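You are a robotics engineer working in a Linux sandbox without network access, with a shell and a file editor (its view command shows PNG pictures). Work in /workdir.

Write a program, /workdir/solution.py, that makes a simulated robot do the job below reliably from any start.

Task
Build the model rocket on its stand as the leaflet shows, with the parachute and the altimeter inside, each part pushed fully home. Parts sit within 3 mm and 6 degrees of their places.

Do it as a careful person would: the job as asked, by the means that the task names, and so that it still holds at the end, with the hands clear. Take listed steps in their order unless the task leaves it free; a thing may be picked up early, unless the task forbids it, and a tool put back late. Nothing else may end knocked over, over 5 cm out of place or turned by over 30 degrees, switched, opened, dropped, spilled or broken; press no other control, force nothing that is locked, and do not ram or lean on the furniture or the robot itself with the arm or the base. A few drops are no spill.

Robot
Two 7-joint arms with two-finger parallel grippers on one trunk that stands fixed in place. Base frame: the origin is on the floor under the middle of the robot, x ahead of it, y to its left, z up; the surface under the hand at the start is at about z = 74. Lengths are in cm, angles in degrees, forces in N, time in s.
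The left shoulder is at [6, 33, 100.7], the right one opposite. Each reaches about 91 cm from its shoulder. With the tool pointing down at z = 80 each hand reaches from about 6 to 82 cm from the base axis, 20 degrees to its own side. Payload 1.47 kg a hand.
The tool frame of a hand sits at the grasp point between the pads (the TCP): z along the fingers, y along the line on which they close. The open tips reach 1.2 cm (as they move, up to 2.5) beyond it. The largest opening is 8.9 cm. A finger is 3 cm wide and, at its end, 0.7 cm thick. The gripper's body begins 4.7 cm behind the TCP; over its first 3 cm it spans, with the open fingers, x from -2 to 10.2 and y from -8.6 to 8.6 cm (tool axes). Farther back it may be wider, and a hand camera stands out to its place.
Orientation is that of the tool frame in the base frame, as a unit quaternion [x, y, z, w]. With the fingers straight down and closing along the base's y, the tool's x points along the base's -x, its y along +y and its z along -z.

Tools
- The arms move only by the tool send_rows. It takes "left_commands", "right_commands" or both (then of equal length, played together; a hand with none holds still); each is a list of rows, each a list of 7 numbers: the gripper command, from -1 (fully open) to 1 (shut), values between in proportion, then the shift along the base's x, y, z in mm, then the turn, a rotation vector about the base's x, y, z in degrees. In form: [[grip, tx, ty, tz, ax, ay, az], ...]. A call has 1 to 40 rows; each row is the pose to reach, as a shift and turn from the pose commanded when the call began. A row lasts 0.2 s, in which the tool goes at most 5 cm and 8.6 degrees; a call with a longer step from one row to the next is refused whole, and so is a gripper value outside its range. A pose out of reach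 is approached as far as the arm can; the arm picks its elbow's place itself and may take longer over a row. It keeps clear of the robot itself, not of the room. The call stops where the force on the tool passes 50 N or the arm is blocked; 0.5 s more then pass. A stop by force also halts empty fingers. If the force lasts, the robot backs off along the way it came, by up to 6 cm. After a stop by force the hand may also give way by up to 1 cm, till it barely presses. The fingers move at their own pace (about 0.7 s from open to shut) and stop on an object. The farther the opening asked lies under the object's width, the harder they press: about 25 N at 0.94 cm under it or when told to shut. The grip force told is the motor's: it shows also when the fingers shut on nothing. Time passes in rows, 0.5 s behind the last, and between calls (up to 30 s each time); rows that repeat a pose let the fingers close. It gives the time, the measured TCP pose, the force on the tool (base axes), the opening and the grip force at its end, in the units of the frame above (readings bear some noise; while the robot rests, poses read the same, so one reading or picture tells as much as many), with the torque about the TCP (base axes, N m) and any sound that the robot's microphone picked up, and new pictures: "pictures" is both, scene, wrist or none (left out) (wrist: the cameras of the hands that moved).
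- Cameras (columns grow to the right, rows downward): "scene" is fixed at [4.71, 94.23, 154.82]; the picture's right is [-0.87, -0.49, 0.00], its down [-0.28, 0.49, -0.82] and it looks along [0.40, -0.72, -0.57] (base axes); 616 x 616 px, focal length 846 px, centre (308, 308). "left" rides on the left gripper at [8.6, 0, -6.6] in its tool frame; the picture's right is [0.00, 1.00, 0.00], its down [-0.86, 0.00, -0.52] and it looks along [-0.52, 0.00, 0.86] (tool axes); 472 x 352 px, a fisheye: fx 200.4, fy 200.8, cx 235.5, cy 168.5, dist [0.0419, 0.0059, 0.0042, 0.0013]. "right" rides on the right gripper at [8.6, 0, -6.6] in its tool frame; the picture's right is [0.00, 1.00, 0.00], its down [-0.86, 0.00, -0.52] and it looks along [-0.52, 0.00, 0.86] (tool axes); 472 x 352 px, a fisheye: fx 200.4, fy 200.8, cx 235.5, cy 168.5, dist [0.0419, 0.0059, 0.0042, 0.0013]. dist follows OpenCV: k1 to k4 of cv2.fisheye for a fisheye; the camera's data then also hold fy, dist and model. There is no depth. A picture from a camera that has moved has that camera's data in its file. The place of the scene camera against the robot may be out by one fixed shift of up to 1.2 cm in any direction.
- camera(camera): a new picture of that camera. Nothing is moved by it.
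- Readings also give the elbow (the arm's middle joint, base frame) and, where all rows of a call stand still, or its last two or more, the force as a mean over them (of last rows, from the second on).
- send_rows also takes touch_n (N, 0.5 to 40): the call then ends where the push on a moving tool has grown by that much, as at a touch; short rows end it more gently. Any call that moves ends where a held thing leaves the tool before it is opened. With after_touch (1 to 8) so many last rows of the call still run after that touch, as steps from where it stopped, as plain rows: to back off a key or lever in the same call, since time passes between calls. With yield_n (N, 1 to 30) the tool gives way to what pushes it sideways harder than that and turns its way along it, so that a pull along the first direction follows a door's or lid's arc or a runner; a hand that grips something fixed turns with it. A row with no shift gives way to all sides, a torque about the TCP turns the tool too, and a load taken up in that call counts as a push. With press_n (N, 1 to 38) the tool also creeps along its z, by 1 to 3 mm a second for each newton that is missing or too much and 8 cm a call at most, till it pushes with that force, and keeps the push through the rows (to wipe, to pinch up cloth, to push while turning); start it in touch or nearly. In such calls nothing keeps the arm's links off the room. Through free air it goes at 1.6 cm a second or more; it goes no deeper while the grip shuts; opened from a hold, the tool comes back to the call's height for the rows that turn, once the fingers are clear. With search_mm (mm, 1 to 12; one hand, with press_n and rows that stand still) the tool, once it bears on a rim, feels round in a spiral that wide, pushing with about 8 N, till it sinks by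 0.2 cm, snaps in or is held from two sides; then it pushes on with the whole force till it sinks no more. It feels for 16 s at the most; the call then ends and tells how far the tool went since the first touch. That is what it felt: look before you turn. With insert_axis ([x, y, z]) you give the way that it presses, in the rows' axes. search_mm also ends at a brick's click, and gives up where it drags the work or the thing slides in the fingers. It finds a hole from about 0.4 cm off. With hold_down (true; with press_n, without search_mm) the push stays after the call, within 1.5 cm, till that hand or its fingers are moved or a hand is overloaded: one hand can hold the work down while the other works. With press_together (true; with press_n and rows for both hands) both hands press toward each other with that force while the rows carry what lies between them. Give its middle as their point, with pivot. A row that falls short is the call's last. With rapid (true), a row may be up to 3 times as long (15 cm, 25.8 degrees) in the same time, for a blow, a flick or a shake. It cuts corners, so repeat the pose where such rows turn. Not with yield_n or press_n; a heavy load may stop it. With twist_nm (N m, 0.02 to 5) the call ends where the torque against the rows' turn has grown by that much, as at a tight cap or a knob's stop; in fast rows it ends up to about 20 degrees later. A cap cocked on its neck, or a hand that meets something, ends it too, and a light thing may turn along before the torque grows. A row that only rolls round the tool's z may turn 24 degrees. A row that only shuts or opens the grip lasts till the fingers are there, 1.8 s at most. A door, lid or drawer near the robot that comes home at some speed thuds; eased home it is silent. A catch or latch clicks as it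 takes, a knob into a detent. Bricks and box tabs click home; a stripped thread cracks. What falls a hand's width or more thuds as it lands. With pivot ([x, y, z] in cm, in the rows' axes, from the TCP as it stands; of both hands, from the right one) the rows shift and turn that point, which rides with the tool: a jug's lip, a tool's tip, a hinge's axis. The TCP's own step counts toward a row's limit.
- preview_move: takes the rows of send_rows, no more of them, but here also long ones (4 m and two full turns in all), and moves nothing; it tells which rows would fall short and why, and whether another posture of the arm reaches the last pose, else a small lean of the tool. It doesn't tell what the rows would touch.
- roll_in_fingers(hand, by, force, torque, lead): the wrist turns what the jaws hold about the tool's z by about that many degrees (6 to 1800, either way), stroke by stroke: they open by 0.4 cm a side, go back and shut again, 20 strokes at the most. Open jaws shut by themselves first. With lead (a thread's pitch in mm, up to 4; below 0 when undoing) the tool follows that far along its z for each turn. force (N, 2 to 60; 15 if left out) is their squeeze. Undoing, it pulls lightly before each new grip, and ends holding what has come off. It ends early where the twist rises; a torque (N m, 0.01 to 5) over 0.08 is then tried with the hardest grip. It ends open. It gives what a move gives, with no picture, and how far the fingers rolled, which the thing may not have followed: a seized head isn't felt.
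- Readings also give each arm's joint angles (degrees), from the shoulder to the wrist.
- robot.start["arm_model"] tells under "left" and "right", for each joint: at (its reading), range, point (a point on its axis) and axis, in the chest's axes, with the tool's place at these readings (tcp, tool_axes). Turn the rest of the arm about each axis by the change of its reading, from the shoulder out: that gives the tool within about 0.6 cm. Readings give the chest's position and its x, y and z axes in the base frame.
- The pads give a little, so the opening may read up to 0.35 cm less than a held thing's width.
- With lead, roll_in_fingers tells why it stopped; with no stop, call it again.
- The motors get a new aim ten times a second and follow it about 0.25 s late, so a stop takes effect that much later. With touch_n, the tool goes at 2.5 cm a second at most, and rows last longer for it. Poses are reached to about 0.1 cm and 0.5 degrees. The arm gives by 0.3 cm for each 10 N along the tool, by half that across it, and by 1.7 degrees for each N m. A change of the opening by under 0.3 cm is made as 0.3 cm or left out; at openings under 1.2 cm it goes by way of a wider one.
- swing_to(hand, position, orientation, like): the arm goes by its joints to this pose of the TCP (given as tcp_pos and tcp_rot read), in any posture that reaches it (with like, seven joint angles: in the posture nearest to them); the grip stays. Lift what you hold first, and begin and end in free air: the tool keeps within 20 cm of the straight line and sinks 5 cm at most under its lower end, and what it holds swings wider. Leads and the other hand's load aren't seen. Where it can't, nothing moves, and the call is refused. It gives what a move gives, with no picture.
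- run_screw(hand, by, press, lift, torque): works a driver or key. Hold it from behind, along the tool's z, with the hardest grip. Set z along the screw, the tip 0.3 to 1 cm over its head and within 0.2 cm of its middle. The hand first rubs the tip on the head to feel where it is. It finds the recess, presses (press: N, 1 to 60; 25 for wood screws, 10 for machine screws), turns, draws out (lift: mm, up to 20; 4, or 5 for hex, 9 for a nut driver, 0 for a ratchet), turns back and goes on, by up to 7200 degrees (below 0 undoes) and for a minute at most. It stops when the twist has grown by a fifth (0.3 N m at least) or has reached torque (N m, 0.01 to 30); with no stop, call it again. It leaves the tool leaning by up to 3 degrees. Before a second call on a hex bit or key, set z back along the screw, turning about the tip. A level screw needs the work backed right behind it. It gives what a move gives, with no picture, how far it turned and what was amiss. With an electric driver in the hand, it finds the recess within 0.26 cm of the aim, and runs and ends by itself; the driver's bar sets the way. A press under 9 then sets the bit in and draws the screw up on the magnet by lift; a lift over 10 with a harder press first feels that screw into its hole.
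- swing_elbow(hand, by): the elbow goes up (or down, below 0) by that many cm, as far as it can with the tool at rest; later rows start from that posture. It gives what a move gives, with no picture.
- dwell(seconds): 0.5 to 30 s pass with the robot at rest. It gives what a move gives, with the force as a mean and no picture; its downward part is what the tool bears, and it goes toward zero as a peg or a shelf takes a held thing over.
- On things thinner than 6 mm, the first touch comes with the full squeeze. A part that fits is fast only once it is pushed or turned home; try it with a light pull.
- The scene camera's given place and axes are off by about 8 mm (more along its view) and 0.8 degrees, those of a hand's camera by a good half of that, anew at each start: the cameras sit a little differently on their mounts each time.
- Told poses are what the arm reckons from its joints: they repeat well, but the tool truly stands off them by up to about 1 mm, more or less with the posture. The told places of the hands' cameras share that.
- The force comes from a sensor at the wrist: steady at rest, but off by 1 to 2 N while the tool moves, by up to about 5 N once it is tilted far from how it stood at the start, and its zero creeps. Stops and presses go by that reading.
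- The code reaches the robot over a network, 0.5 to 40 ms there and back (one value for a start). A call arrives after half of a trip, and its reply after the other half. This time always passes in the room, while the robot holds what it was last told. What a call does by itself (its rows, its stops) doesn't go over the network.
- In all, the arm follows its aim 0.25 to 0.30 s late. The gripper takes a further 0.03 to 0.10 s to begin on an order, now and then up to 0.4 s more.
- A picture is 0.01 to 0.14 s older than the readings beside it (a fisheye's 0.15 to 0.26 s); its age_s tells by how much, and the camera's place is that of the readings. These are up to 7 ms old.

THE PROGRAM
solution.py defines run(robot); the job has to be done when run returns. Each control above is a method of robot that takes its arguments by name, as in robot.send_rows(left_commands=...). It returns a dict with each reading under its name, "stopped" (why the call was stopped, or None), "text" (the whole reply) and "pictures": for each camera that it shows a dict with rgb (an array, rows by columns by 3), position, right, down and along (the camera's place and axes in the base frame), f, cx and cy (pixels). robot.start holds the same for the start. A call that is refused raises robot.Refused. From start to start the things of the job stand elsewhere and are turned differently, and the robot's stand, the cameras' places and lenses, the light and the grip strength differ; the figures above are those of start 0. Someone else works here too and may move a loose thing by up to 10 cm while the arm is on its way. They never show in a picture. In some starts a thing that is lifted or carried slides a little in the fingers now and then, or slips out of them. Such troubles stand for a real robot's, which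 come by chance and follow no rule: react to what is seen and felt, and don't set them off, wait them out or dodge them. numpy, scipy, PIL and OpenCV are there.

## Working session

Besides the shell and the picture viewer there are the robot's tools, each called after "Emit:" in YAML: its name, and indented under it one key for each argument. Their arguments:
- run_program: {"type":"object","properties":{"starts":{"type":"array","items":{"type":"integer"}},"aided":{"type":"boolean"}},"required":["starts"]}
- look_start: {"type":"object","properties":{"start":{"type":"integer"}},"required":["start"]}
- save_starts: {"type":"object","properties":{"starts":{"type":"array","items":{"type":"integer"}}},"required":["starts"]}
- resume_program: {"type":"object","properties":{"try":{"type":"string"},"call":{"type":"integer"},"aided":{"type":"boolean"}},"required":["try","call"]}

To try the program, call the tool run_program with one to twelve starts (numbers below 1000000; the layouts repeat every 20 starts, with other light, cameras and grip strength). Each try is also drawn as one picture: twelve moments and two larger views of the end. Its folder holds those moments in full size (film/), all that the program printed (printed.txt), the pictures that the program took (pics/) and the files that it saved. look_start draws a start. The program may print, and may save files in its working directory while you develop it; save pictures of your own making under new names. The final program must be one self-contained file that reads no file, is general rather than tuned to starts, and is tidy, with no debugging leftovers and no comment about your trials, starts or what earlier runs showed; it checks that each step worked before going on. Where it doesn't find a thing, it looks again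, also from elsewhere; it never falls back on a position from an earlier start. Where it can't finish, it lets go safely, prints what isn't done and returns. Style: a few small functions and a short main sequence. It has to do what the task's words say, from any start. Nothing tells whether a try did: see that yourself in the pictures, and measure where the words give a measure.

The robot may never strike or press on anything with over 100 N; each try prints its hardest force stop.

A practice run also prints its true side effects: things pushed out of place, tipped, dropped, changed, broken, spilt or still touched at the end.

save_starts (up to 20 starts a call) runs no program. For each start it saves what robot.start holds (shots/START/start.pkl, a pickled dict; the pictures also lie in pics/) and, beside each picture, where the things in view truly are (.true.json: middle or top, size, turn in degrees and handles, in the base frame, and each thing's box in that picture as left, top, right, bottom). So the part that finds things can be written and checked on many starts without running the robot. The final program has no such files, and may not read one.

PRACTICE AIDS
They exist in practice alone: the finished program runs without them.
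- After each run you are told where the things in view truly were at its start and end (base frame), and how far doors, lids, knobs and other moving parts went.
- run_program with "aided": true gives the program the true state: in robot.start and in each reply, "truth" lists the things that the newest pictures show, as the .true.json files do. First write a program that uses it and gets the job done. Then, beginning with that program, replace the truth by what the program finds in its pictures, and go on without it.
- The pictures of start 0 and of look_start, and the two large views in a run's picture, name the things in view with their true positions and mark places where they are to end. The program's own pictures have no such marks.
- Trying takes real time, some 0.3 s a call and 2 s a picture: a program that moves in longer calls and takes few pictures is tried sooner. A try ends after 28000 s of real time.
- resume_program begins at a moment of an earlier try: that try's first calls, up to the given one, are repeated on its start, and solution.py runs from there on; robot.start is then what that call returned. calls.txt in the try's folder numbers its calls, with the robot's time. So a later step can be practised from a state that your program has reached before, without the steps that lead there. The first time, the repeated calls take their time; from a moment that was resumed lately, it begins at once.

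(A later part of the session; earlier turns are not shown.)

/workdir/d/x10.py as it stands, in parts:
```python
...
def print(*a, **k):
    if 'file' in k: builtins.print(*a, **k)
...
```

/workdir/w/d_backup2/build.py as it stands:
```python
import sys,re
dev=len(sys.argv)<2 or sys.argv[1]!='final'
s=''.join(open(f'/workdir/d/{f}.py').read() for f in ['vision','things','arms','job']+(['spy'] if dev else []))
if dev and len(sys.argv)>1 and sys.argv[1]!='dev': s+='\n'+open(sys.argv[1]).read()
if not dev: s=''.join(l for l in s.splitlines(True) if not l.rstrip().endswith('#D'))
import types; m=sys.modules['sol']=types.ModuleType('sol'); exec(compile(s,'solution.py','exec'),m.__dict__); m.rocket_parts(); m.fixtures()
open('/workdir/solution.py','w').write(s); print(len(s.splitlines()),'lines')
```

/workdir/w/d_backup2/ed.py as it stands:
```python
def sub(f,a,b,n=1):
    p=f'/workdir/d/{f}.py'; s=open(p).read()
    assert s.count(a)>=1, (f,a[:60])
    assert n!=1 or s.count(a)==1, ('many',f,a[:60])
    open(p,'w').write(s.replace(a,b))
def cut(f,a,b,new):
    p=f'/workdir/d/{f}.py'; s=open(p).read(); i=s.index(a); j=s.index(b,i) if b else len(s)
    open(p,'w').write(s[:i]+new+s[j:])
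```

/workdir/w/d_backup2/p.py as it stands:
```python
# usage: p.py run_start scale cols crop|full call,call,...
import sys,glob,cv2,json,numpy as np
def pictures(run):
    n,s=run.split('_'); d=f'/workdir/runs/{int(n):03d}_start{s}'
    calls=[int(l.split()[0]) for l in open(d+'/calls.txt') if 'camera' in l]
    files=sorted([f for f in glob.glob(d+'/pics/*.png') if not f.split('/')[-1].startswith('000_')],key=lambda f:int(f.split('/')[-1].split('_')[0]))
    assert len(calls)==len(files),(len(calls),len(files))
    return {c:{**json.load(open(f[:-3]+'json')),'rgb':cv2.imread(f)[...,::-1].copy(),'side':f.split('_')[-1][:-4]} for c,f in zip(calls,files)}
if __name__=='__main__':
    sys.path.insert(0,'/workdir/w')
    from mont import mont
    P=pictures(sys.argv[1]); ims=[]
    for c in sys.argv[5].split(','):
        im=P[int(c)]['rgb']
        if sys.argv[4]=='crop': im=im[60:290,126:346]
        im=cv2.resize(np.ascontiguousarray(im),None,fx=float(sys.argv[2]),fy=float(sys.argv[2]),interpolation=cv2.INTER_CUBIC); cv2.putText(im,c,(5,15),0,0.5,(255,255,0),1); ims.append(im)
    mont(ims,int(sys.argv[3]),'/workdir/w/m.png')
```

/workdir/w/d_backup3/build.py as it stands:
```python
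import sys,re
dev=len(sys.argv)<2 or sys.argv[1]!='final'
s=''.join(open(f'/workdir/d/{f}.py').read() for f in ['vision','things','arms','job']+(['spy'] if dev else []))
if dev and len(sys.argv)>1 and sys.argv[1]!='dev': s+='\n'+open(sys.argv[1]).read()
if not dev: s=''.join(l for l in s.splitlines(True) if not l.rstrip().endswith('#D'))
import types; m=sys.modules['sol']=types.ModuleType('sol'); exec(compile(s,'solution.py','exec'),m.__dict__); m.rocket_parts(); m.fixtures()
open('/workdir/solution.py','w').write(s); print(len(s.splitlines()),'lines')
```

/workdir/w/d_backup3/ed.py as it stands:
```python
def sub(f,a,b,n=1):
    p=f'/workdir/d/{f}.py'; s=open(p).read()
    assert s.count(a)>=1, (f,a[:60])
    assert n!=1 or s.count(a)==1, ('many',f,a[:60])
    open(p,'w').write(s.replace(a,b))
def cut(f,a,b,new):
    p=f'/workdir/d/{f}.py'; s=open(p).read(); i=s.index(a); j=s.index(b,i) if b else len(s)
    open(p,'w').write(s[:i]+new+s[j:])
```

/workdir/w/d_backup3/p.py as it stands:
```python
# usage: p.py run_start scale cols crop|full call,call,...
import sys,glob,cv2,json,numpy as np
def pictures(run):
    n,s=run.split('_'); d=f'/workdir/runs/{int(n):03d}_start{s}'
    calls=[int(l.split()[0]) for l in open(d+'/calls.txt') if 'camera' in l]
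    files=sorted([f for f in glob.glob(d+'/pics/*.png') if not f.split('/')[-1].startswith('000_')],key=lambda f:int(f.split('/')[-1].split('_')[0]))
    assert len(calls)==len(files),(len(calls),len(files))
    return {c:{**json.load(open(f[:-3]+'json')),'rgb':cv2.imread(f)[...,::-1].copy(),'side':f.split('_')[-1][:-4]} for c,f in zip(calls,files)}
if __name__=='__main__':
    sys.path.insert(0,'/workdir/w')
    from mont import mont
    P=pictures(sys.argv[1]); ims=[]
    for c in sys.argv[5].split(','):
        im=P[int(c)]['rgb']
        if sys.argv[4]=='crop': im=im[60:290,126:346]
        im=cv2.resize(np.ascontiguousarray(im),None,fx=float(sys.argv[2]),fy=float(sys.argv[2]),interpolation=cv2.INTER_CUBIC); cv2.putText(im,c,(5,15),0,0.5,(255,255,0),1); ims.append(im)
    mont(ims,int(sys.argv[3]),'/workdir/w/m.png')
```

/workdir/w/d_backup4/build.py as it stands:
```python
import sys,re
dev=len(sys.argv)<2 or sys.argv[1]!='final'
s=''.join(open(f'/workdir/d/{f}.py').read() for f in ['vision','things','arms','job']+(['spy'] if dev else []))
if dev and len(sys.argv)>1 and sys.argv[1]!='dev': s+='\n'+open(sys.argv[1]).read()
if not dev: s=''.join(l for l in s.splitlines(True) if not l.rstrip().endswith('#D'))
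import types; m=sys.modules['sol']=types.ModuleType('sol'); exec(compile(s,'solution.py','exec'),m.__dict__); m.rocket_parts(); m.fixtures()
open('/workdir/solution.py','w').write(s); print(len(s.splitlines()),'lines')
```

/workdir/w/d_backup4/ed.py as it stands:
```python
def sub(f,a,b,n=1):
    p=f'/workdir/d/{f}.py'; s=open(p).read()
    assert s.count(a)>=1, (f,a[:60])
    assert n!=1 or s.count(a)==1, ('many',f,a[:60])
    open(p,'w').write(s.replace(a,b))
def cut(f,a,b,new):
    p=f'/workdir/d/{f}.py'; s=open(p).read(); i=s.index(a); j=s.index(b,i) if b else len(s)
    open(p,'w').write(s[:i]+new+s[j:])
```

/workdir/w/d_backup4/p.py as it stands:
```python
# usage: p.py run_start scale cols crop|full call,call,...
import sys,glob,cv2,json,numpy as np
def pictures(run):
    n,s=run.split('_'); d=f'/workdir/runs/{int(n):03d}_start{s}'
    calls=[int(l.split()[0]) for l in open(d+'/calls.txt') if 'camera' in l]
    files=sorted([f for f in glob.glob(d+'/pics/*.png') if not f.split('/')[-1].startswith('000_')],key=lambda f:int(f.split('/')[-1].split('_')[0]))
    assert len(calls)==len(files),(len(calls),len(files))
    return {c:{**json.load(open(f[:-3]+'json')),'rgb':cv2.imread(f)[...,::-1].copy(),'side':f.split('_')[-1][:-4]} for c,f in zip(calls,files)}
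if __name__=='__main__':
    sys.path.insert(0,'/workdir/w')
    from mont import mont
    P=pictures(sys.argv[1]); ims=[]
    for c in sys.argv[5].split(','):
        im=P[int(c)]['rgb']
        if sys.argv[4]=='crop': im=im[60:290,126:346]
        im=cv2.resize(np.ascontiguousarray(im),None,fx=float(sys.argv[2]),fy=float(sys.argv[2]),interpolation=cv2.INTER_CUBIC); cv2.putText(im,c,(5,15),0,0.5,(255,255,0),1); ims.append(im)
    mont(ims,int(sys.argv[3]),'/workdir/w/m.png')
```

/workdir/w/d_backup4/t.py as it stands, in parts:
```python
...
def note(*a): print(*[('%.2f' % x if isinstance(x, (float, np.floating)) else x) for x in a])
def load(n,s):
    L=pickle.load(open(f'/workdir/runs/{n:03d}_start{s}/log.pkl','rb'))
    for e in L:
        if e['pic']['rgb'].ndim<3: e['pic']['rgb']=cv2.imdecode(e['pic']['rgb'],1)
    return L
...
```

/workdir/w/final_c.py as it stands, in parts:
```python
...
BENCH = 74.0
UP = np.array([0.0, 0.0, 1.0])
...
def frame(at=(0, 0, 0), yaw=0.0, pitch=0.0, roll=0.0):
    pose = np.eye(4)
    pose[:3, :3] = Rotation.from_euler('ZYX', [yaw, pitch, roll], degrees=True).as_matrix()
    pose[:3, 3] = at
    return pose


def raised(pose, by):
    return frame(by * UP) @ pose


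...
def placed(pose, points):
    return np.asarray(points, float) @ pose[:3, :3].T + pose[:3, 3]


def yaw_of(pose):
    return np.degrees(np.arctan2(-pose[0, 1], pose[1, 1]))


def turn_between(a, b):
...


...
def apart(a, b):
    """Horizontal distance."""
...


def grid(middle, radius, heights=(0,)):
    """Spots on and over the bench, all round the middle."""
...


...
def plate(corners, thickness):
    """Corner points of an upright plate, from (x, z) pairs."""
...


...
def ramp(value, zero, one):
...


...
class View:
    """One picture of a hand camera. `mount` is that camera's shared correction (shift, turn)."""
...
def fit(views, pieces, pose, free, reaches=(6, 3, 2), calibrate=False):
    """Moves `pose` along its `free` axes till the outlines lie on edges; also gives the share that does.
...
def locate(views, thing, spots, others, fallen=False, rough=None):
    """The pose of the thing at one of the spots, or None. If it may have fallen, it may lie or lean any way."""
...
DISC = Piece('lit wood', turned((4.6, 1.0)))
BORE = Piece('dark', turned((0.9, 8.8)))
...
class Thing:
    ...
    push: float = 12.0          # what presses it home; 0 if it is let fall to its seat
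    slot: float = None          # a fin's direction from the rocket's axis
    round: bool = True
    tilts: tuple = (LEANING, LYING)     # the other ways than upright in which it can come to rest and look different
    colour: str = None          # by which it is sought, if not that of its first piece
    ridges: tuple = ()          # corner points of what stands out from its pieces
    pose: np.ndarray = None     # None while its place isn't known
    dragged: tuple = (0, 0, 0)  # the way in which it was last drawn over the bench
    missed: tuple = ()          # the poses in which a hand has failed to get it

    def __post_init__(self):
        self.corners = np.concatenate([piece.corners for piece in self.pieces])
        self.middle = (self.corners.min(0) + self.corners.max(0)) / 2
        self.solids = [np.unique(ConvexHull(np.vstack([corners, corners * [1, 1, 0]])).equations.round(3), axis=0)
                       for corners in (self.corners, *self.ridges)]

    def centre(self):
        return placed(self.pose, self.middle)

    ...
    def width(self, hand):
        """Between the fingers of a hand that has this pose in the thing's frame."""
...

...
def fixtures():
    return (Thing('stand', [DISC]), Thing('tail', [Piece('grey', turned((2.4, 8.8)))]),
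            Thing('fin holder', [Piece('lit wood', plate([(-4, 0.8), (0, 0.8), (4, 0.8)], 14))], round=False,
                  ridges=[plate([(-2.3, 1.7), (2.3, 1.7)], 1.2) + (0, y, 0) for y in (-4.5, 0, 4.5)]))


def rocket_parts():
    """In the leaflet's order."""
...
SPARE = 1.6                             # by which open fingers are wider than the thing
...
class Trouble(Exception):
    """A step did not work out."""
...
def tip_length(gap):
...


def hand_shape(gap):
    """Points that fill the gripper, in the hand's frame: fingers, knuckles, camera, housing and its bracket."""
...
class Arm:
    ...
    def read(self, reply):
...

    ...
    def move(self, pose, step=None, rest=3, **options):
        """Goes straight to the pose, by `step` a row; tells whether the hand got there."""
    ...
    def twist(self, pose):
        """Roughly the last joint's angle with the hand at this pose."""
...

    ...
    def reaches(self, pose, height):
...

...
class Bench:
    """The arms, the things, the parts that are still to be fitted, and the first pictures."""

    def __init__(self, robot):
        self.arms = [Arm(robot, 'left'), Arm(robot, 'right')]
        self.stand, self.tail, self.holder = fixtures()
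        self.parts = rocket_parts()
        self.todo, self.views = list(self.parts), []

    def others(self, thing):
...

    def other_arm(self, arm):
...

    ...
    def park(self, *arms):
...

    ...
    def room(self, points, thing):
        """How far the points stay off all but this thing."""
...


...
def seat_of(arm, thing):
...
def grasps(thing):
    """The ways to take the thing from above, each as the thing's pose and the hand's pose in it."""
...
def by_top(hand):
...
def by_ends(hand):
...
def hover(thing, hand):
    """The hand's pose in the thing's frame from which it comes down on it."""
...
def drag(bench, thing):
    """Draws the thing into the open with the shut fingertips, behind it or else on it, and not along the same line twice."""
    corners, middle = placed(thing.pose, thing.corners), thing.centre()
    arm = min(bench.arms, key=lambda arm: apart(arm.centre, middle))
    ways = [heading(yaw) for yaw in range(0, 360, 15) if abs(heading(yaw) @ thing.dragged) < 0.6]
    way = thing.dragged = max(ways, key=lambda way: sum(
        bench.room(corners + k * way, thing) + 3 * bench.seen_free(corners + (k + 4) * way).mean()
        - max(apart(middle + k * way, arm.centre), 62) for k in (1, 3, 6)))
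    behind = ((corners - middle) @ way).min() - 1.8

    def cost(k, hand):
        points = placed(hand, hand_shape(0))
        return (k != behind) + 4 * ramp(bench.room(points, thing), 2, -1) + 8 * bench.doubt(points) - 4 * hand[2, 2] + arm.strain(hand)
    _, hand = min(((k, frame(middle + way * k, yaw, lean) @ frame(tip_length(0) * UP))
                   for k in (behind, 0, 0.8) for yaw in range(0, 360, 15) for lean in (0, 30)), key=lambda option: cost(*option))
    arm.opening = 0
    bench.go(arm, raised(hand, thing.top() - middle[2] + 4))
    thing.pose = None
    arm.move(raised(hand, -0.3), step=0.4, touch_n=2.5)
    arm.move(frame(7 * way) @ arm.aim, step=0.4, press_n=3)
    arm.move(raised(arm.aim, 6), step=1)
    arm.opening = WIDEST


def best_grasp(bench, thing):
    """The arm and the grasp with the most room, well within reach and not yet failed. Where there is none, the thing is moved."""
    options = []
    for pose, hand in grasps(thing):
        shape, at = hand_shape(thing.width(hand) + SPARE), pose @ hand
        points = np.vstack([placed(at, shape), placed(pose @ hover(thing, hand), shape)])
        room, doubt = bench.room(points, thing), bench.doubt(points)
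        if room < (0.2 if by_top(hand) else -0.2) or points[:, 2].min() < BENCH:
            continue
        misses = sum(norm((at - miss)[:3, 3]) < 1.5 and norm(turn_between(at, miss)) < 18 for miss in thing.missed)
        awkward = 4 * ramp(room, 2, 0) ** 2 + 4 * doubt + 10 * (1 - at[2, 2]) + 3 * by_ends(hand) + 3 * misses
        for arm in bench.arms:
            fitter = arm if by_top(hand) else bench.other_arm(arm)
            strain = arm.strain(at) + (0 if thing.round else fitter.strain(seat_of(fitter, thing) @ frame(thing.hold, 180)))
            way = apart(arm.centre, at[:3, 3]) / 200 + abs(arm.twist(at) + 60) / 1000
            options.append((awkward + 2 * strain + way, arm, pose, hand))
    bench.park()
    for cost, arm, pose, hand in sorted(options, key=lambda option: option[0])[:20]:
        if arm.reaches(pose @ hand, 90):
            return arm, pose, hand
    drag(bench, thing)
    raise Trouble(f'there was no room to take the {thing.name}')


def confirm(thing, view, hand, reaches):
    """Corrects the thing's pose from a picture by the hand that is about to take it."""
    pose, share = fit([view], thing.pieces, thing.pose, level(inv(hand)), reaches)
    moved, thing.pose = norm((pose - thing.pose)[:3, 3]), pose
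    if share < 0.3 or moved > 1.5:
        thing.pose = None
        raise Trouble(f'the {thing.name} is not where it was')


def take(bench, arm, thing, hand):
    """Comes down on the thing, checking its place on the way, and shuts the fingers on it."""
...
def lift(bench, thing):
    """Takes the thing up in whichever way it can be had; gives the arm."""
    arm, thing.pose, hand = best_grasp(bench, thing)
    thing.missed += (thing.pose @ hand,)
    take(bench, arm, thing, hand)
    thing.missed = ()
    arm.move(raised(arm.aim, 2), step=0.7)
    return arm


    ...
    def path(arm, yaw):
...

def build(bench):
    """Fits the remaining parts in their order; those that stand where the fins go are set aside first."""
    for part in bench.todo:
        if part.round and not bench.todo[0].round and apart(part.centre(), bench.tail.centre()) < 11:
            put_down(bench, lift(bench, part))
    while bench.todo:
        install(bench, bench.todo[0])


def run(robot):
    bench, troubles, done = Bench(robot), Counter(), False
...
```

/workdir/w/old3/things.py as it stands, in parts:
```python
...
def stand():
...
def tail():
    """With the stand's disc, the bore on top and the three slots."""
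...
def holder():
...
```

View /workdir/w/m.png

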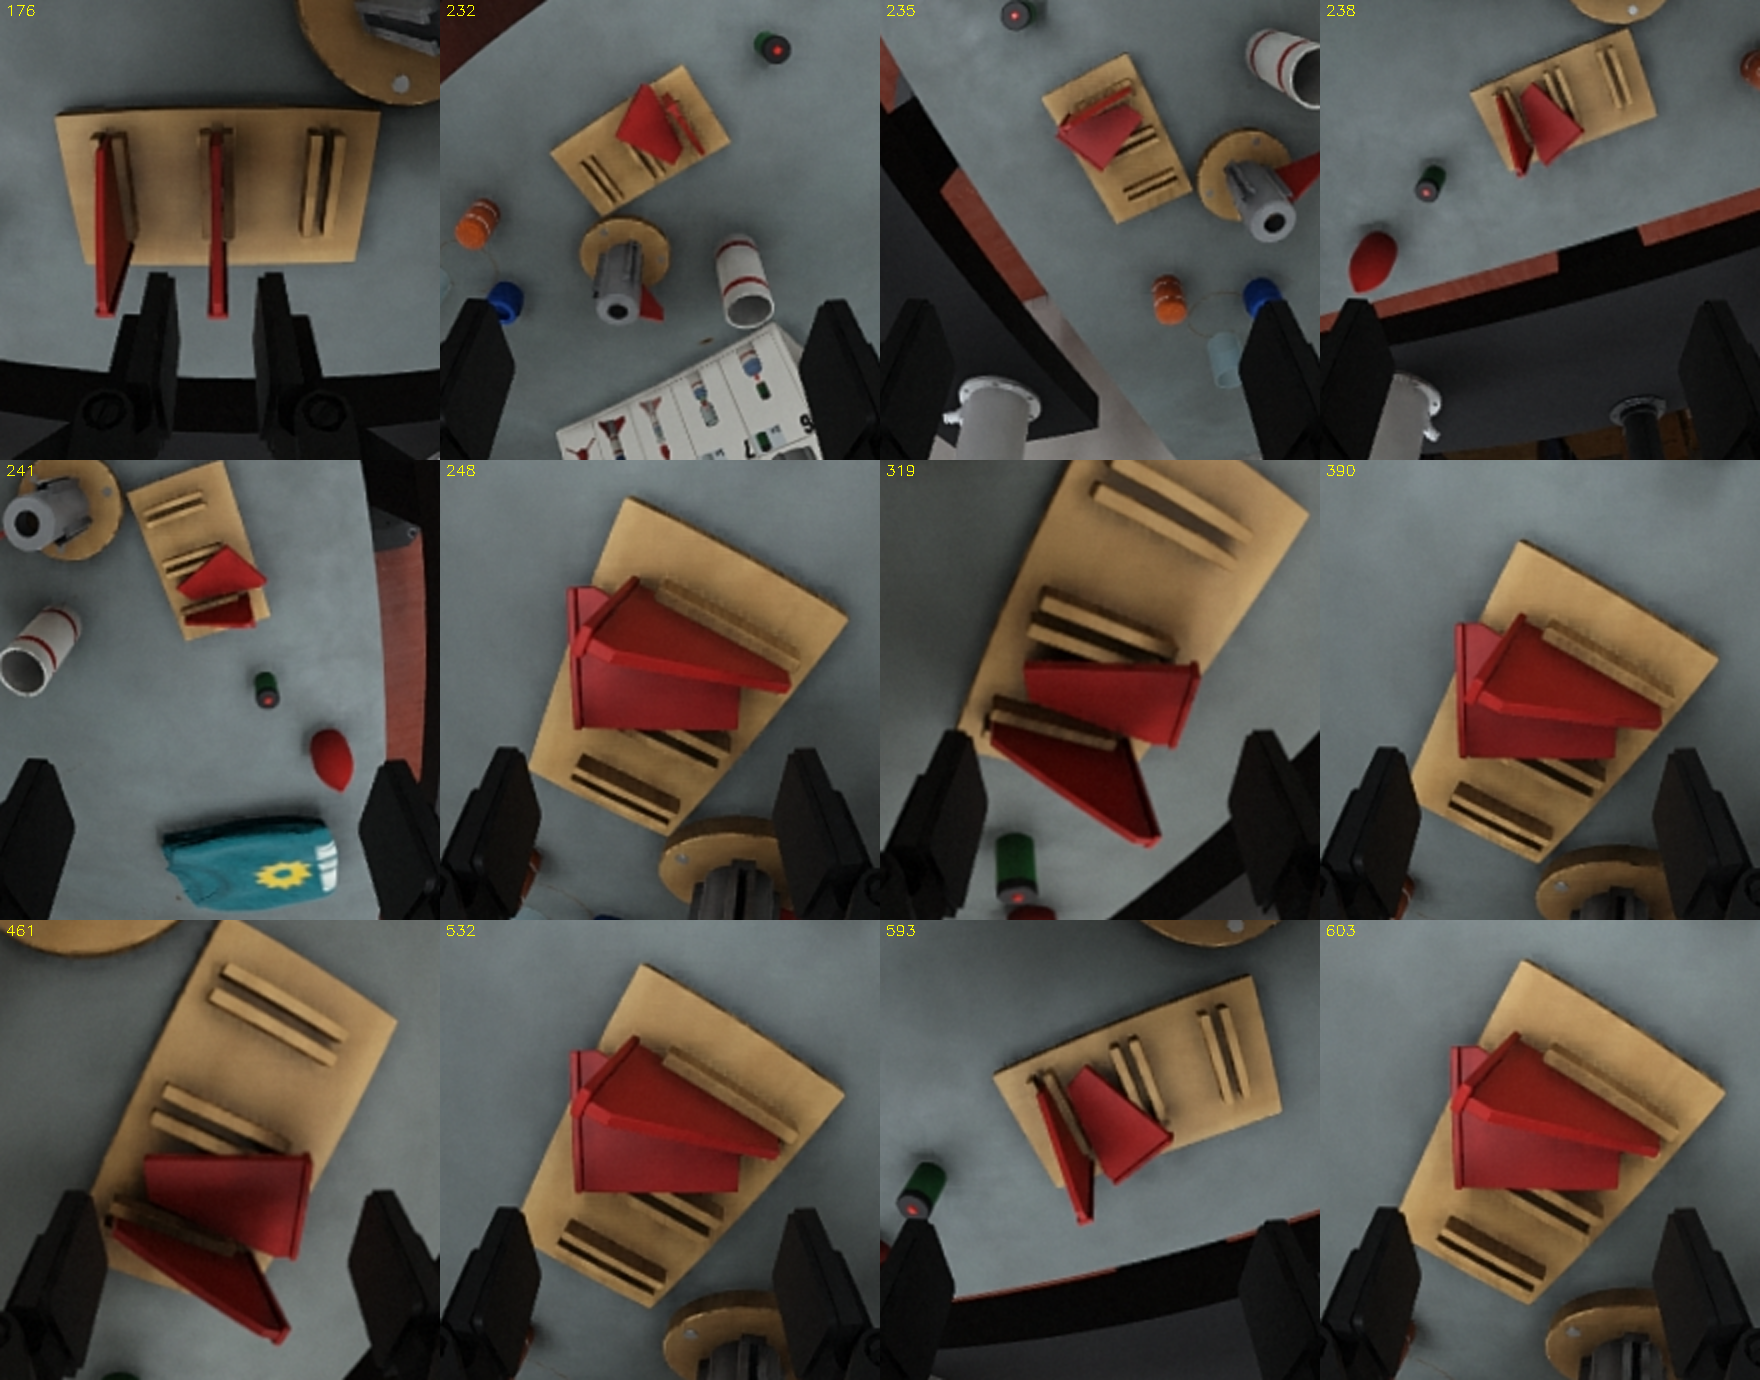

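```bash
cd /workdir && cat > d/t35.py <<'E'
import sys,re; sys.path.insert(0,'/workdir/d')
from p import pictures
P=pictures('52_310'); ks=sorted(P)
exec(open('/workdir/d/t.py').read())
M={'left':np.zeros(6),'right':np.zeros(6)}; A={}
for side,sel in (('right',ks[6:13]),('left',ks[13:20])):
    V=[View(P[k],M[side]) for k in sel]
    pose,_=fit(V,[DISC],frame((47.8,-11,74)),[X,Y],(16,8),calibrate=True); pose,sh=fit(V,[DISC,BORE],pose,[X,Y],calibrate=True); A[side]=pose
V=lambda *c:[View(P[k],M[P[k]['side']]) for k in c]
class B(Bench):
    def __init__(s):
        s.stand,s.tail,s.holder=fixtures(); s.parts=rocket_parts(); s.todo=list(s.parts); s.views=V(*ks[:20])
b=B(); b.stand.pose=b.tail.pose=A['right']
v=V(218,221,224,227)
b.holder.pose=locate(v,b.holder,grid((38.5,-3.9),4),[]); print(b.holder.pose[:3,3],yaw_of(b.holder.pose))
fits=[fit(v,b.parts[0].pieces,b.holder.pose@frame(yaw=w)@frame((-2.78,y,0.8)),[X,Y],(4,2)) for w in (0,180) for y in (4.5,0,-4.5)]
b.parts[2].pose=max(fits,key=lambda r:r[1])[0]
fin=b.parts[1]
fin.pose=locate(V(232,235,238,241),fin,grid((37.5,-1.5),4,(0,2)),b.others(fin),True); print(fin.pose, fin.centre())
pickle.dump(dict(M=M,A=A,holder=b.holder.pose,f3=b.parts[2].pose,f2=fin.pose),open('/workdir/w/s310.pkl','wb'))
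for keep in (1,0):
    if not keep: b.parts[2].pose=None
    print('with fin 3' if keep else 'without')
    for pose,hand in grasps(fin):
        shape,at=hand_shape(fin.width(hand)+SPARE),pose@hand
        pts=np.vstack([placed(at,shape),placed(pose@hover(fin,hand),shape)])
        print('  ends' if by_ends(hand) else '  foot',at[:3,3],'up %.2f yaw %4.0f'%(at[2,2],yaw_of(at)),'room %.2f raised %.2f low %.2f'%(b.room(pts,fin),b.room(pts+0.35*UP,fin),pts[:,2].min()))
E
python3 d/t35.py | grep -v guess
```

```text
[38.34 -3.48 74.  ] -176.9100840872105
[[ 0.87 -0.01 -0.49 36.1 ]
 [ 0.45 -0.4   0.8  -4.21]
 [-0.21 -0.92 -0.34 76.55]
 [ 0.    0.    0.    1.  ]] [37.39 -0.91 75.1 ]
with fin 3
  foot [38.14 -1.45 77.08] up 0.75 yaw  117 room -0.37 raised -0.37 low 73.83
  foot [38.14 -1.45 77.08] up 0.75 yaw  -63 room -0.37 raised -0.37 low 73.31
  foot [38.49 -1.98 77.45] up 0.92 yaw  117 room -0.39 raised -0.11 low 74.34
  foot [38.49 -1.98 77.45] up 0.92 yaw  -63 room -0.39 raised -0.11 low 74.34
  foot [38.85 -2.61 77.58] up 0.98 yaw  117 room -0.87 raised -0.87 low 74.86
  foot [38.85 -2.61 77.58] up 0.98 yaw  -63 room 0.06 raised 0.41 low 74.86
  foot [37.79 -0.89 76.85] up 0.75 yaw  117 room -0.39 raised -0.32 low 73.59
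  foot [37.79 -0.89 76.85] up 0.75 yaw  -63 room -0.39 raised -0.32 low 73.07
  foot [38.15 -1.42 77.21] up 0.92 yaw  117 room -0.37 raised -0.35 low 74.10
  foot [38.15 -1.42 77.21] up 0.92 yaw  -63 room -0.37 raised -0.35 low 74.10
  foot [38.51 -2.05 77.34] up 0.98 yaw  117 room -0.30 raised -0.30 low 74.62
  foot [38.51 -2.05 77.34] up 0.98 yaw  -63 room -0.18 raised 0.14 low 74.62
  foot [37.4  -0.25 76.57] up 0.75 yaw  117 room -0.39 raised -0.39 low 73.32
  foot [37.4  -0.25 76.57] up 0.75 yaw  -63 room -0.39 raised -0.39 low 72.80
  foot [37.75 -0.78 76.94] up 0.92 yaw  117 room -0.39 raised -0.37 low 73.83
  foot [37.75 -0.78 76.94] up 0.92 yaw  -63 room -0.39 raised -0.37 low 73.83
  foot [38.11 -1.41 77.07] up 0.98 yaw  117 room -0.39 raised -0.15 low 74.35
  foot [38.11 -1.41 77.07] up 0.98 yaw  -63 room -0.39 raised -0.15 low 74.35
  ends [35.93 -0.92 77.18] up 0.92 yaw -148 room -0.34 raised -0.37 low 73.56
  ends [35.93 -0.92 77.18] up 0.92 yaw   32 room -0.34 raised -0.37 low 73.56
without
  foot [38.14 -1.45 77.08] up 0.75 yaw  117 room -0.37 raised -0.37 low 73.83
  foot [38.14 -1.45 77.08] up 0.75 yaw  -63 room -0.37 raised -0.37 low 73.31
  foot [38.49 -1.98 77.45] up 0.92 yaw  117 room -0.39 raised -0.11 low 74.34
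  foot [38.49 -1.98 77.45] up 0.92 yaw  -63 room -0.39 raised -0.11 low 74.34
  foot [38.85 -2.61 77.58] up 0.98 yaw  117 room -0.87 raised -0.87 low 74.86
  foot [38.85 -2.61 77.58] up 0.98 yaw  -63 room 0.06 raised 0.41 low 74.86
  foot [37.79 -0.89 76.85] up 0.75 yaw  117 room -0.39 raised -0.32 low 73.59
  foot [37.79 -0.89 76.85] up 0.75 yaw  -63 room -0.39 raised -0.32 low 73.07
  foot [38.15 -1.42 77.21] up 0.92 yaw  117 room -0.37 raised -0.35 low 74.10
  foot [38.15 -1.42 77.21] up 0.92 yaw  -63 room -0.37 raised -0.35 low 74.10
  foot [38.51 -2.05 77.34] up 0.98 yaw  117 room -0.30 raised -0.30 low 74.62
  foot [38.51 -2.05 77.34] up 0.98 yaw  -63 room -0.18 raised 0.17 low 74.62
  foot [37.4  -0.25 76.57] up 0.75 yaw  117 room -0.39 raised -0.39 low 73.32
  foot [37.4  -0.25 76.57] up 0.75 yaw  -63 room -0.39 raised -0.39 low 72.80
  foot [37.75 -0.78 76.94] up 0.92 yaw  117 room -0.39 raised -0.37 low 73.83
  foot [37.75 -0.78 76.94] up 0.92 yaw  -63 room -0.39 raised -0.37 low 73.83
  foot [38.11 -1.41 77.07] up 0.98 yaw  117 room -0.39 raised -0.10 low 74.35
  foot [38.11 -1.41 77.07] up 0.98 yaw  -63 room -0.39 raised -0.10 low 74.35
  ends [35.93 -0.92 77.18] up 0.92 yaw -148 room -0.34 raised -0.37 low 73.56
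  ends [35.93 -0.92 77.18] up 0.92 yaw   32 room -0.34 raised -0.37 low 73.56
```

```bash
cd /workdir && cat > solution.py <<'E'
import pickle
def run(robot):
    r = robot.start
    print(r['right_tcp_pos'], r['right_tcp_rot'], r['right_wrist_force'], r['right_moment'], r['stopped'], r['right_finger_gap'])
    p = robot.camera(camera='right')
    print([t for t in p['truth'] if 'fin' in t['name']])
E
```

```text
(no output)
```

Emit:
resume_program:
  try: "052_start310"
  call: 250
  aided: true

```text
start 310: the program ran to its end; ended at 426 s after 1 calls; force stops 0; side effects: none; picture: runs/053_start310/film.png
truly, at the start (base frame, cm): rocket fin middle [38.5, 0.6, 77.3], turned 2.0 degrees; rocket fin middle [38.6, -3.9, 77.3], turned 2.0 degrees; rocket fin middle [38.8, -8.4, 77.3], turned 2.0 degrees; white body tube middle [53.3, -1.0, 78.5], turned -84.0 degrees; packed parachute middle [53.1, -20.6, 76.4], turned 26.0 degrees; blue coupler middle [46.1, -26.4, 75.7], turned -115.0 degrees; rocket altimeter middle [55.2, -10.3, 75.7], turned 171.0 degrees; clear payload tube middle [39.9, -33.9, 76.8], turned -121.0 degrees; red nose cone middle [30.8, 19.6, 77.8], turned 46.0 degrees; rocket tail middle [48.1, -11.0, 79.0], turned -90.0 degrees; fin holder middle [38.5, -3.9, 74.9], turned -88.0 degrees; folded teal t-shirt middle [43.8, 39.8, 77.1], turned -89.0 degrees; folded teal t-shirt middle [44.1, 40.2, 75.0], turned -91.0 degrees; rocket leaflet middle [79.0, -19.8, 87.3], turned -78.0 degrees
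truly, at the end (base frame, cm): rocket fin middle [37.8, 0.6, 77.3], turned 3.0 degrees; rocket fin middle [36.9, -1.2, 75.3], turned 30.0 degrees; rocket fin middle [52.6, -11.0, 78.2], turned -1.0 degrees; white body tube middle [53.3, -1.0, 78.5], turned -84.0 degrees; packed parachute middle [36.5, -20.8, 76.4], turned 32.0 degrees; blue coupler middle [46.1, -26.4, 75.7], turned -115.0 degrees; rocket altimeter middle [36.0, 10.1, 75.7], turned -143.0 degrees; clear payload tube middle [39.9, -33.9, 76.8], turned -121.0 degrees; red nose cone middle [30.8, 19.6, 77.8], turned 46.0 degrees; fin holder middle [38.0, -3.8, 74.9], turned -87.0 degrees; rocket tail middle [48.0, -11.0, 79.0], turned -91.0 degrees; folded teal t-shirt middle [43.8, 39.8, 77.1], turned -89.0 degrees; folded teal t-shirt middle [44.1, 40.2, 75.0], turned -91.0 degrees; rocket leaflet middle [79.0, -19.8, 87.3], turned -78.0 degrees
[39.04, -2.55, 78.3] [0.512, 0.853, -0.093, -0.048] [0.3, -0.2, -0.5] [0.01, 0.07, -0.01] stopped in row 3 (right hand): the force on the tool changed by as much as was asked; the commanded pose now lies on the row's line, as far along as the tool got 7.37
[{'name': 'rocket fin', 'centre': [37.8, 0.6, 77.3], 'size': [5.8, 0.8, 5.0], 'yaw': 3.0, 'tilt': 0, 'foot_top_z': [74.8, 79.7]}, {'name': 'rocket fin', 'centre': [36.9, -1.2, 75.3], 'size': [5.8, 0.8, 5.0], 'yaw': 30.0, 'tilt': 107, 'foot_top_z': [73.7, 77.0]}, {'name': 'rocket fin', 'centre': [52.6, -11.0, 78.2], 'size': [5.8, 0.8, 5.0], 'yaw': -1.0, 'tilt': 1, 'foot_top_z': [75.7, 80.8]}, {'name': 'fin holder', 'centre': [38.0, -3.8, 74.9], 'size': [14.0, 8.0, 1.8], 'yaw': -87.0, 'tilt': 0, 'foot_top_z': [74.0, 75.8]}]
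```

```bash
cd /workdir && cp w/final_c.py solution.py; cat runs/053_start310/printed.txt | cut -c1-1500; f=$(ls runs/053_start310/pics/*right.png | tail -1); echo $f; python3 -c "
import cv2,sys
im=cv2.imread('$f'); cv2.imwrite('w/m.png',cv2.resize(im[90:330,86:386],None,fx=4,fy=4,interpolation=cv2.INTER_CUBIC))"
```

```text
[39.04, -2.55, 78.3] [0.512, 0.853, -0.093, -0.048] [0.3, -0.2, -0.5] [0.01, 0.07, -0.01] stopped in row 3 (right hand): the force on the tool changed by as much as was asked; the commanded pose now lies on the row's line, as far along as the tool got 7.37
[{'name': 'rocket fin', 'centre': [37.8, 0.6, 77.3], 'size': [5.8, 0.8, 5.0], 'yaw': 3.0, 'tilt': 0, 'foot_top_z': [74.8, 79.7]}, {'name': 'rocket fin', 'centre': [36.9, -1.2, 75.3], 'size': [5.8, 0.8, 5.0], 'yaw': 30.0, 'tilt': 107, 'foot_top_z': [73.7, 77.0]}, {'name': 'rocket fin', 'centre': [52.6, -11.0, 78.2], 'size': [5.8, 0.8, 5.0], 'yaw': -1.0, 'tilt': 1, 'foot_top_z': [75.7, 80.8]}, {'name': 'fin holder', 'centre': [38.0, -3.8, 74.9], 'size': [14.0, 8.0, 1.8], 'yaw': -87.0, 'tilt': 0, 'foot_top_z': [74.0, 75.8]}]
runs/053_start310/pics/292_right.png
```

View /workdir/w/m.png

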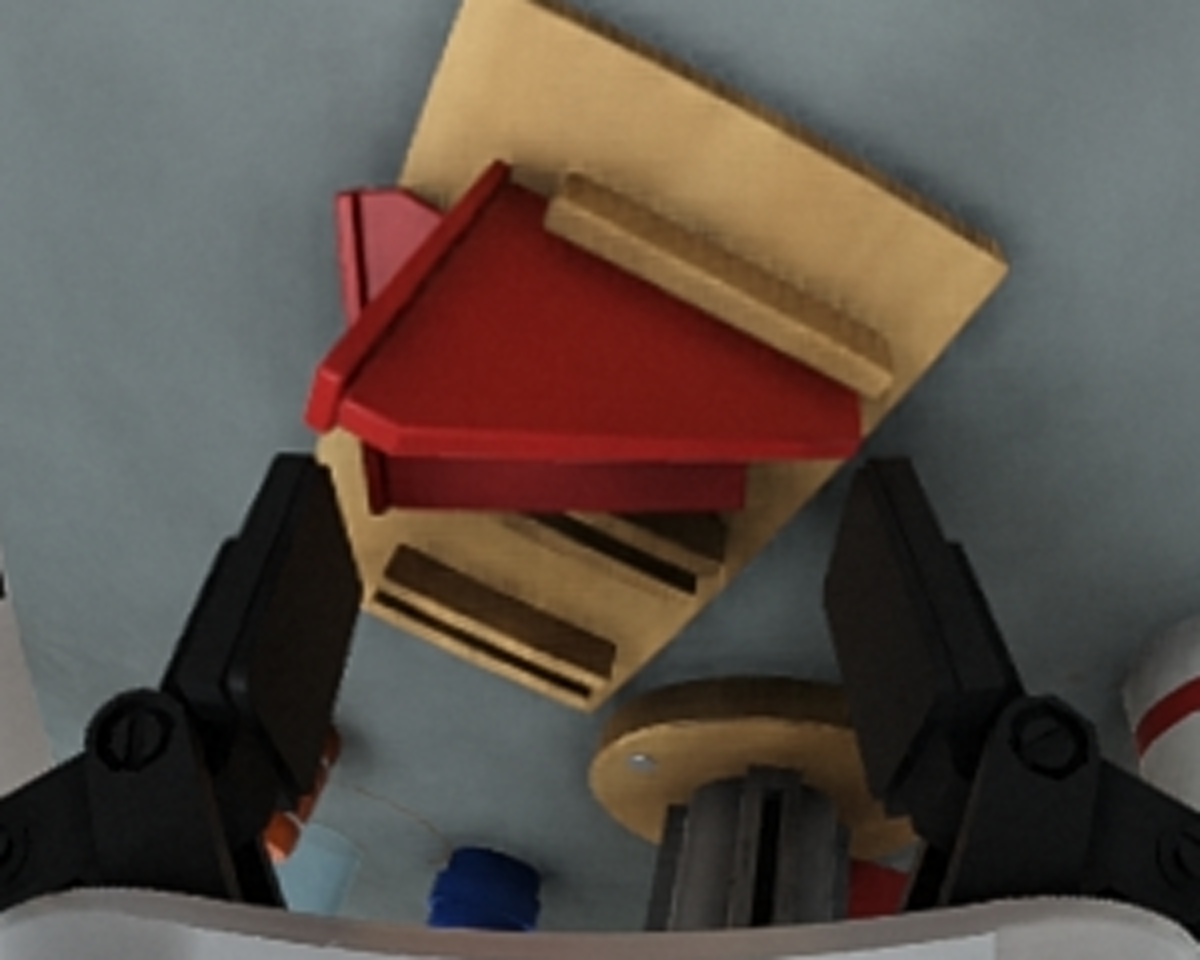

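```bash
cd /workdir && python3 - <<'E'
import sys; sys.path.insert(0,'d')
from ed import *
sub('things',"plate([(-2.3, 1.7), (2.3, 1.7)], 1.2)","plate([(-3, 1.7), (3, 1.7)], 1.3)")
sub('job','''    _, hand = min(((k, frame(middle + way * k, yaw, lean) @ frame(tip_length(0) * UP))
''','''    k, hand = min(((k, frame(middle + way * k, yaw, lean) @ frame(tip_length(0) * UP))
''')
sub('job','''    arm.move(frame(7 * way) @ arm.aim, step=0.4, press_n=3)
    arm.move(raised(arm.aim, 6), step=1)
''','''    arm.move(frame(7 * way + 0.1 * UP) @ arm.aim, step=0.4, **({'touch_n': 5} if k == behind else {'press_n': 3}))
    arm.move(raised(arm.pose, 6), step=1)
''')
cut('job','def best_grasp(bench, thing):','def confirm(','''def grasp_options(bench, thing):
    """Cost, arm and grasp: the best has the most room, lies well within reach and has not yet failed."""
    options = []
    for pose, hand in grasps(thing):
        shape, at = hand_shape(thing.width(hand) + SPARE), pose @ hand
        points = np.vstack([placed(at, shape), placed(pose @ hover(thing, hand), shape)])
        room, doubt = bench.room(points if by_top(hand) else points + 0.35 * UP, thing), bench.doubt(points)
        if room < 0.15 or points[:, 2].min() < BENCH:
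            continue
        misses = sum(norm((at - miss)[:3, 3]) < 1.5 and norm(turn_between(at, miss)) < 18 for miss in bench.missed)
        awkward = 4 * ramp(room, 2, 0) ** 2 + 4 * doubt + 10 * (1 - at[2, 2]) + 3 * by_ends(hand) + 3 * misses
        for arm in bench.arms:
            fitter = arm if by_top(hand) else bench.other_arm(arm)
            strain = arm.strain(at) + (0 if thing.round else fitter.strain(seat_of(fitter, thing) @ frame(thing.hold, 180)))
            way = apart(arm.centre, at[:3, 3]) / 200 + abs(arm.twist(at) + 60) / 1000
            options.append((awkward + 2 * strain + way, arm, pose, hand))
    return sorted(options, key=lambda option: option[0])


def best_grasp(bench, thing):
    """The arm and the grasp. Where there is none, or after three misses, the thing is moved instead."""
    bench.park()
    for cost, arm, pose, hand in grasp_options(bench, thing)[:20]:
        if len(bench.missed) < 3 and arm.reaches(pose @ hand, 90):
            note('grasp', thing.name, arm.side, 'yaw', yaw_of(pose @ hand), 'up', (pose @ hand)[2, 2], 'rel', hand[2, 2], 'cost', cost, 'room', bench.room(placed(pose @ hand, hand_shape(thing.width(hand) + SPARE)), thing))  #D
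            return arm, pose, hand
    bench.missed = []
    drag(bench, thing)
    raise Trouble(f'there was no room to take the {thing.name}')


''')
sub('job',"    thing.missed += (thing.pose @ hand,)\n","    bench.missed.append(thing.pose @ hand)\n")
sub('job',"    thing.missed = ()\n","    bench.missed = []\n")
sub('things',"    missed: tuple = ()          # the poses in which a hand has failed to get it\n","")
sub('job','''    """The arms, the things, the parts that are still to be fitted, and the first pictures."""''','''    """The arms, the things, the parts that are still to be fitted, the first pictures, and the grasps that just failed."""''')
sub('job',"self.todo, self.views = list(self.parts), []","self.todo, self.views, self.missed = list(self.parts), [], []")
sub('job','''def build(bench):
''','''def choose_fin(bench):
    """The fins are alike: the next is one that lies in the way at the stand, or else the one that is easiest to take."""
    def rank(fin):
        return apart(fin.centre(), bench.tail.centre()) > 8, min([cost for cost, *_ in grasp_options(bench, fin)], default=99)
    best = min((thing for thing in bench.todo if not thing.round), key=rank)
    best.pose, bench.todo[0].pose = bench.todo[0].pose, best.pose


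def build(bench):
''')
sub('job','''    while bench.todo:
        install(bench, bench.todo[0])
''','''    while bench.todo:
        if not bench.todo[0].round:
            choose_fin(bench)
        install(bench, bench.todo[0])
''')
E
grep -n "missed" d/*.py | grep -v "^d/t"; cat > d/mk11.py <<'E'
import pickle,numpy as np
S=pickle.load(open('/workdir/w/s310.pkl','rb'))
M={k:v.tolist() for k,v in S['M'].items()}; A={k:v[:3,3].tolist() for k,v in S['A'].items()}
open('/workdir/d/x11.py','w').write(f'''
import builtins
def print(*a, **k):
    if 'file' in k: builtins.print(*a, **k)
_init = Bench.__init__
def __init(self, robot):
    _init(self, robot)
    for arm in self.arms:
        arm.mount[:] = {M}[arm.side]; arm.axis = frame({A}[arm.side], -1)
    self.stand.pose = self.tail.pose = frame({A}['left'])
    self.parts[0].pose = seat_of(self.arms[0], self.parts[0])
    for t, p in zip(self.parts[3:], [(53.3, -1), (36.5, -20.8), (46.1, -26.4), (36, 10.1), (39.9, -33.9), (30.8, 19.6)]): t.pose = frame((*p, 74))
    self.todo.pop(0)
Bench.__init__ = __init
_install = install
def install(bench, thing):
    if thing.name == 'body tube': bench.todo.clear(); raise Trouble('enough')
    _install(bench, thing)
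''')
E
python3 d/mk11.py; python3 d/build.py d/x11.py; sed -n 189,193p runs/052_start310/calls.txt
```

```text
d/job.py:12:        self.todo, self.views, self.missed = list(self.parts), [], []
d/job.py:252:        misses = sum(norm((at - miss)[:3, 3]) < 1.5 and norm(turn_between(at, miss)) < 18 for miss in bench.missed)
d/job.py:266:        if len(bench.missed) < 3 and arm.reaches(pose @ hand, 90):
d/job.py:269:    bench.missed = []
d/job.py:330:    bench.missed.append(thing.pose @ hand)
d/job.py:332:    bench.missed = []
1294 lines
189 312.4 s camera
190 314.1 s send_rows
191 317.0 s swing_to
192 318.8 s send_rows
193 320.2 s send_rows
```

Emit:
resume_program:
  try: "052_start310"
  call: 191
  aided: true

```text
start 310: the program ran to its end; ended at 1492 s after 610 calls; force stops 0; side effects: none; picture: runs/054_start310/film.png
truly, at the start (base frame, cm): rocket fin middle [38.5, 0.6, 77.3], turned 2.0 degrees; rocket fin middle [38.6, -3.9, 77.3], turned 2.0 degrees; rocket fin middle [38.8, -8.4, 77.3], turned 2.0 degrees; white body tube middle [53.3, -1.0, 78.5], turned -84.0 degrees; packed parachute middle [53.1, -20.6, 76.4], turned 26.0 degrees; blue coupler middle [46.1, -26.4, 75.7], turned -115.0 degrees; rocket altimeter middle [55.2, -10.3, 75.7], turned 171.0 degrees; clear payload tube middle [39.9, -33.9, 76.8], turned -121.0 degrees; red nose cone middle [30.8, 19.6, 77.8], turned 46.0 degrees; rocket tail middle [48.1, -11.0, 79.0], turned -90.0 degrees; fin holder middle [38.5, -3.9, 74.9], turned -88.0 degrees; folded teal t-shirt middle [43.8, 39.8, 77.1], turned -89.0 degrees; folded teal t-shirt middle [44.1, 40.2, 75.0], turned -91.0 degrees; rocket leaflet middle [79.0, -19.8, 87.3], turned -78.0 degrees
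truly, at the end (base frame, cm): rocket fin middle [45.3, -6.9, 78.2], turned 121.0 degrees; rocket fin middle [45.4, -15.2, 78.2], turned -119.0 degrees; rocket fin middle [52.6, -10.9, 78.2], turned 1.0 degrees; white body tube middle [53.3, -1.0, 78.5], turned -84.0 degrees; packed parachute middle [36.5, -20.8, 76.4], turned 32.0 degrees; blue coupler middle [46.1, -26.4, 75.7], turned -115.0 degrees; rocket altimeter middle [36.0, 10.1, 75.7], turned -143.0 degrees; clear payload tube middle [39.9, -33.9, 76.8], turned -121.0 degrees; red nose cone middle [30.8, 19.6, 77.8], turned 46.0 degrees; folded teal t-shirt middle [43.8, 39.8, 77.1], turned -89.0 degrees; folded teal t-shirt middle [44.1, 40.2, 75.0], turned -91.0 degrees
```

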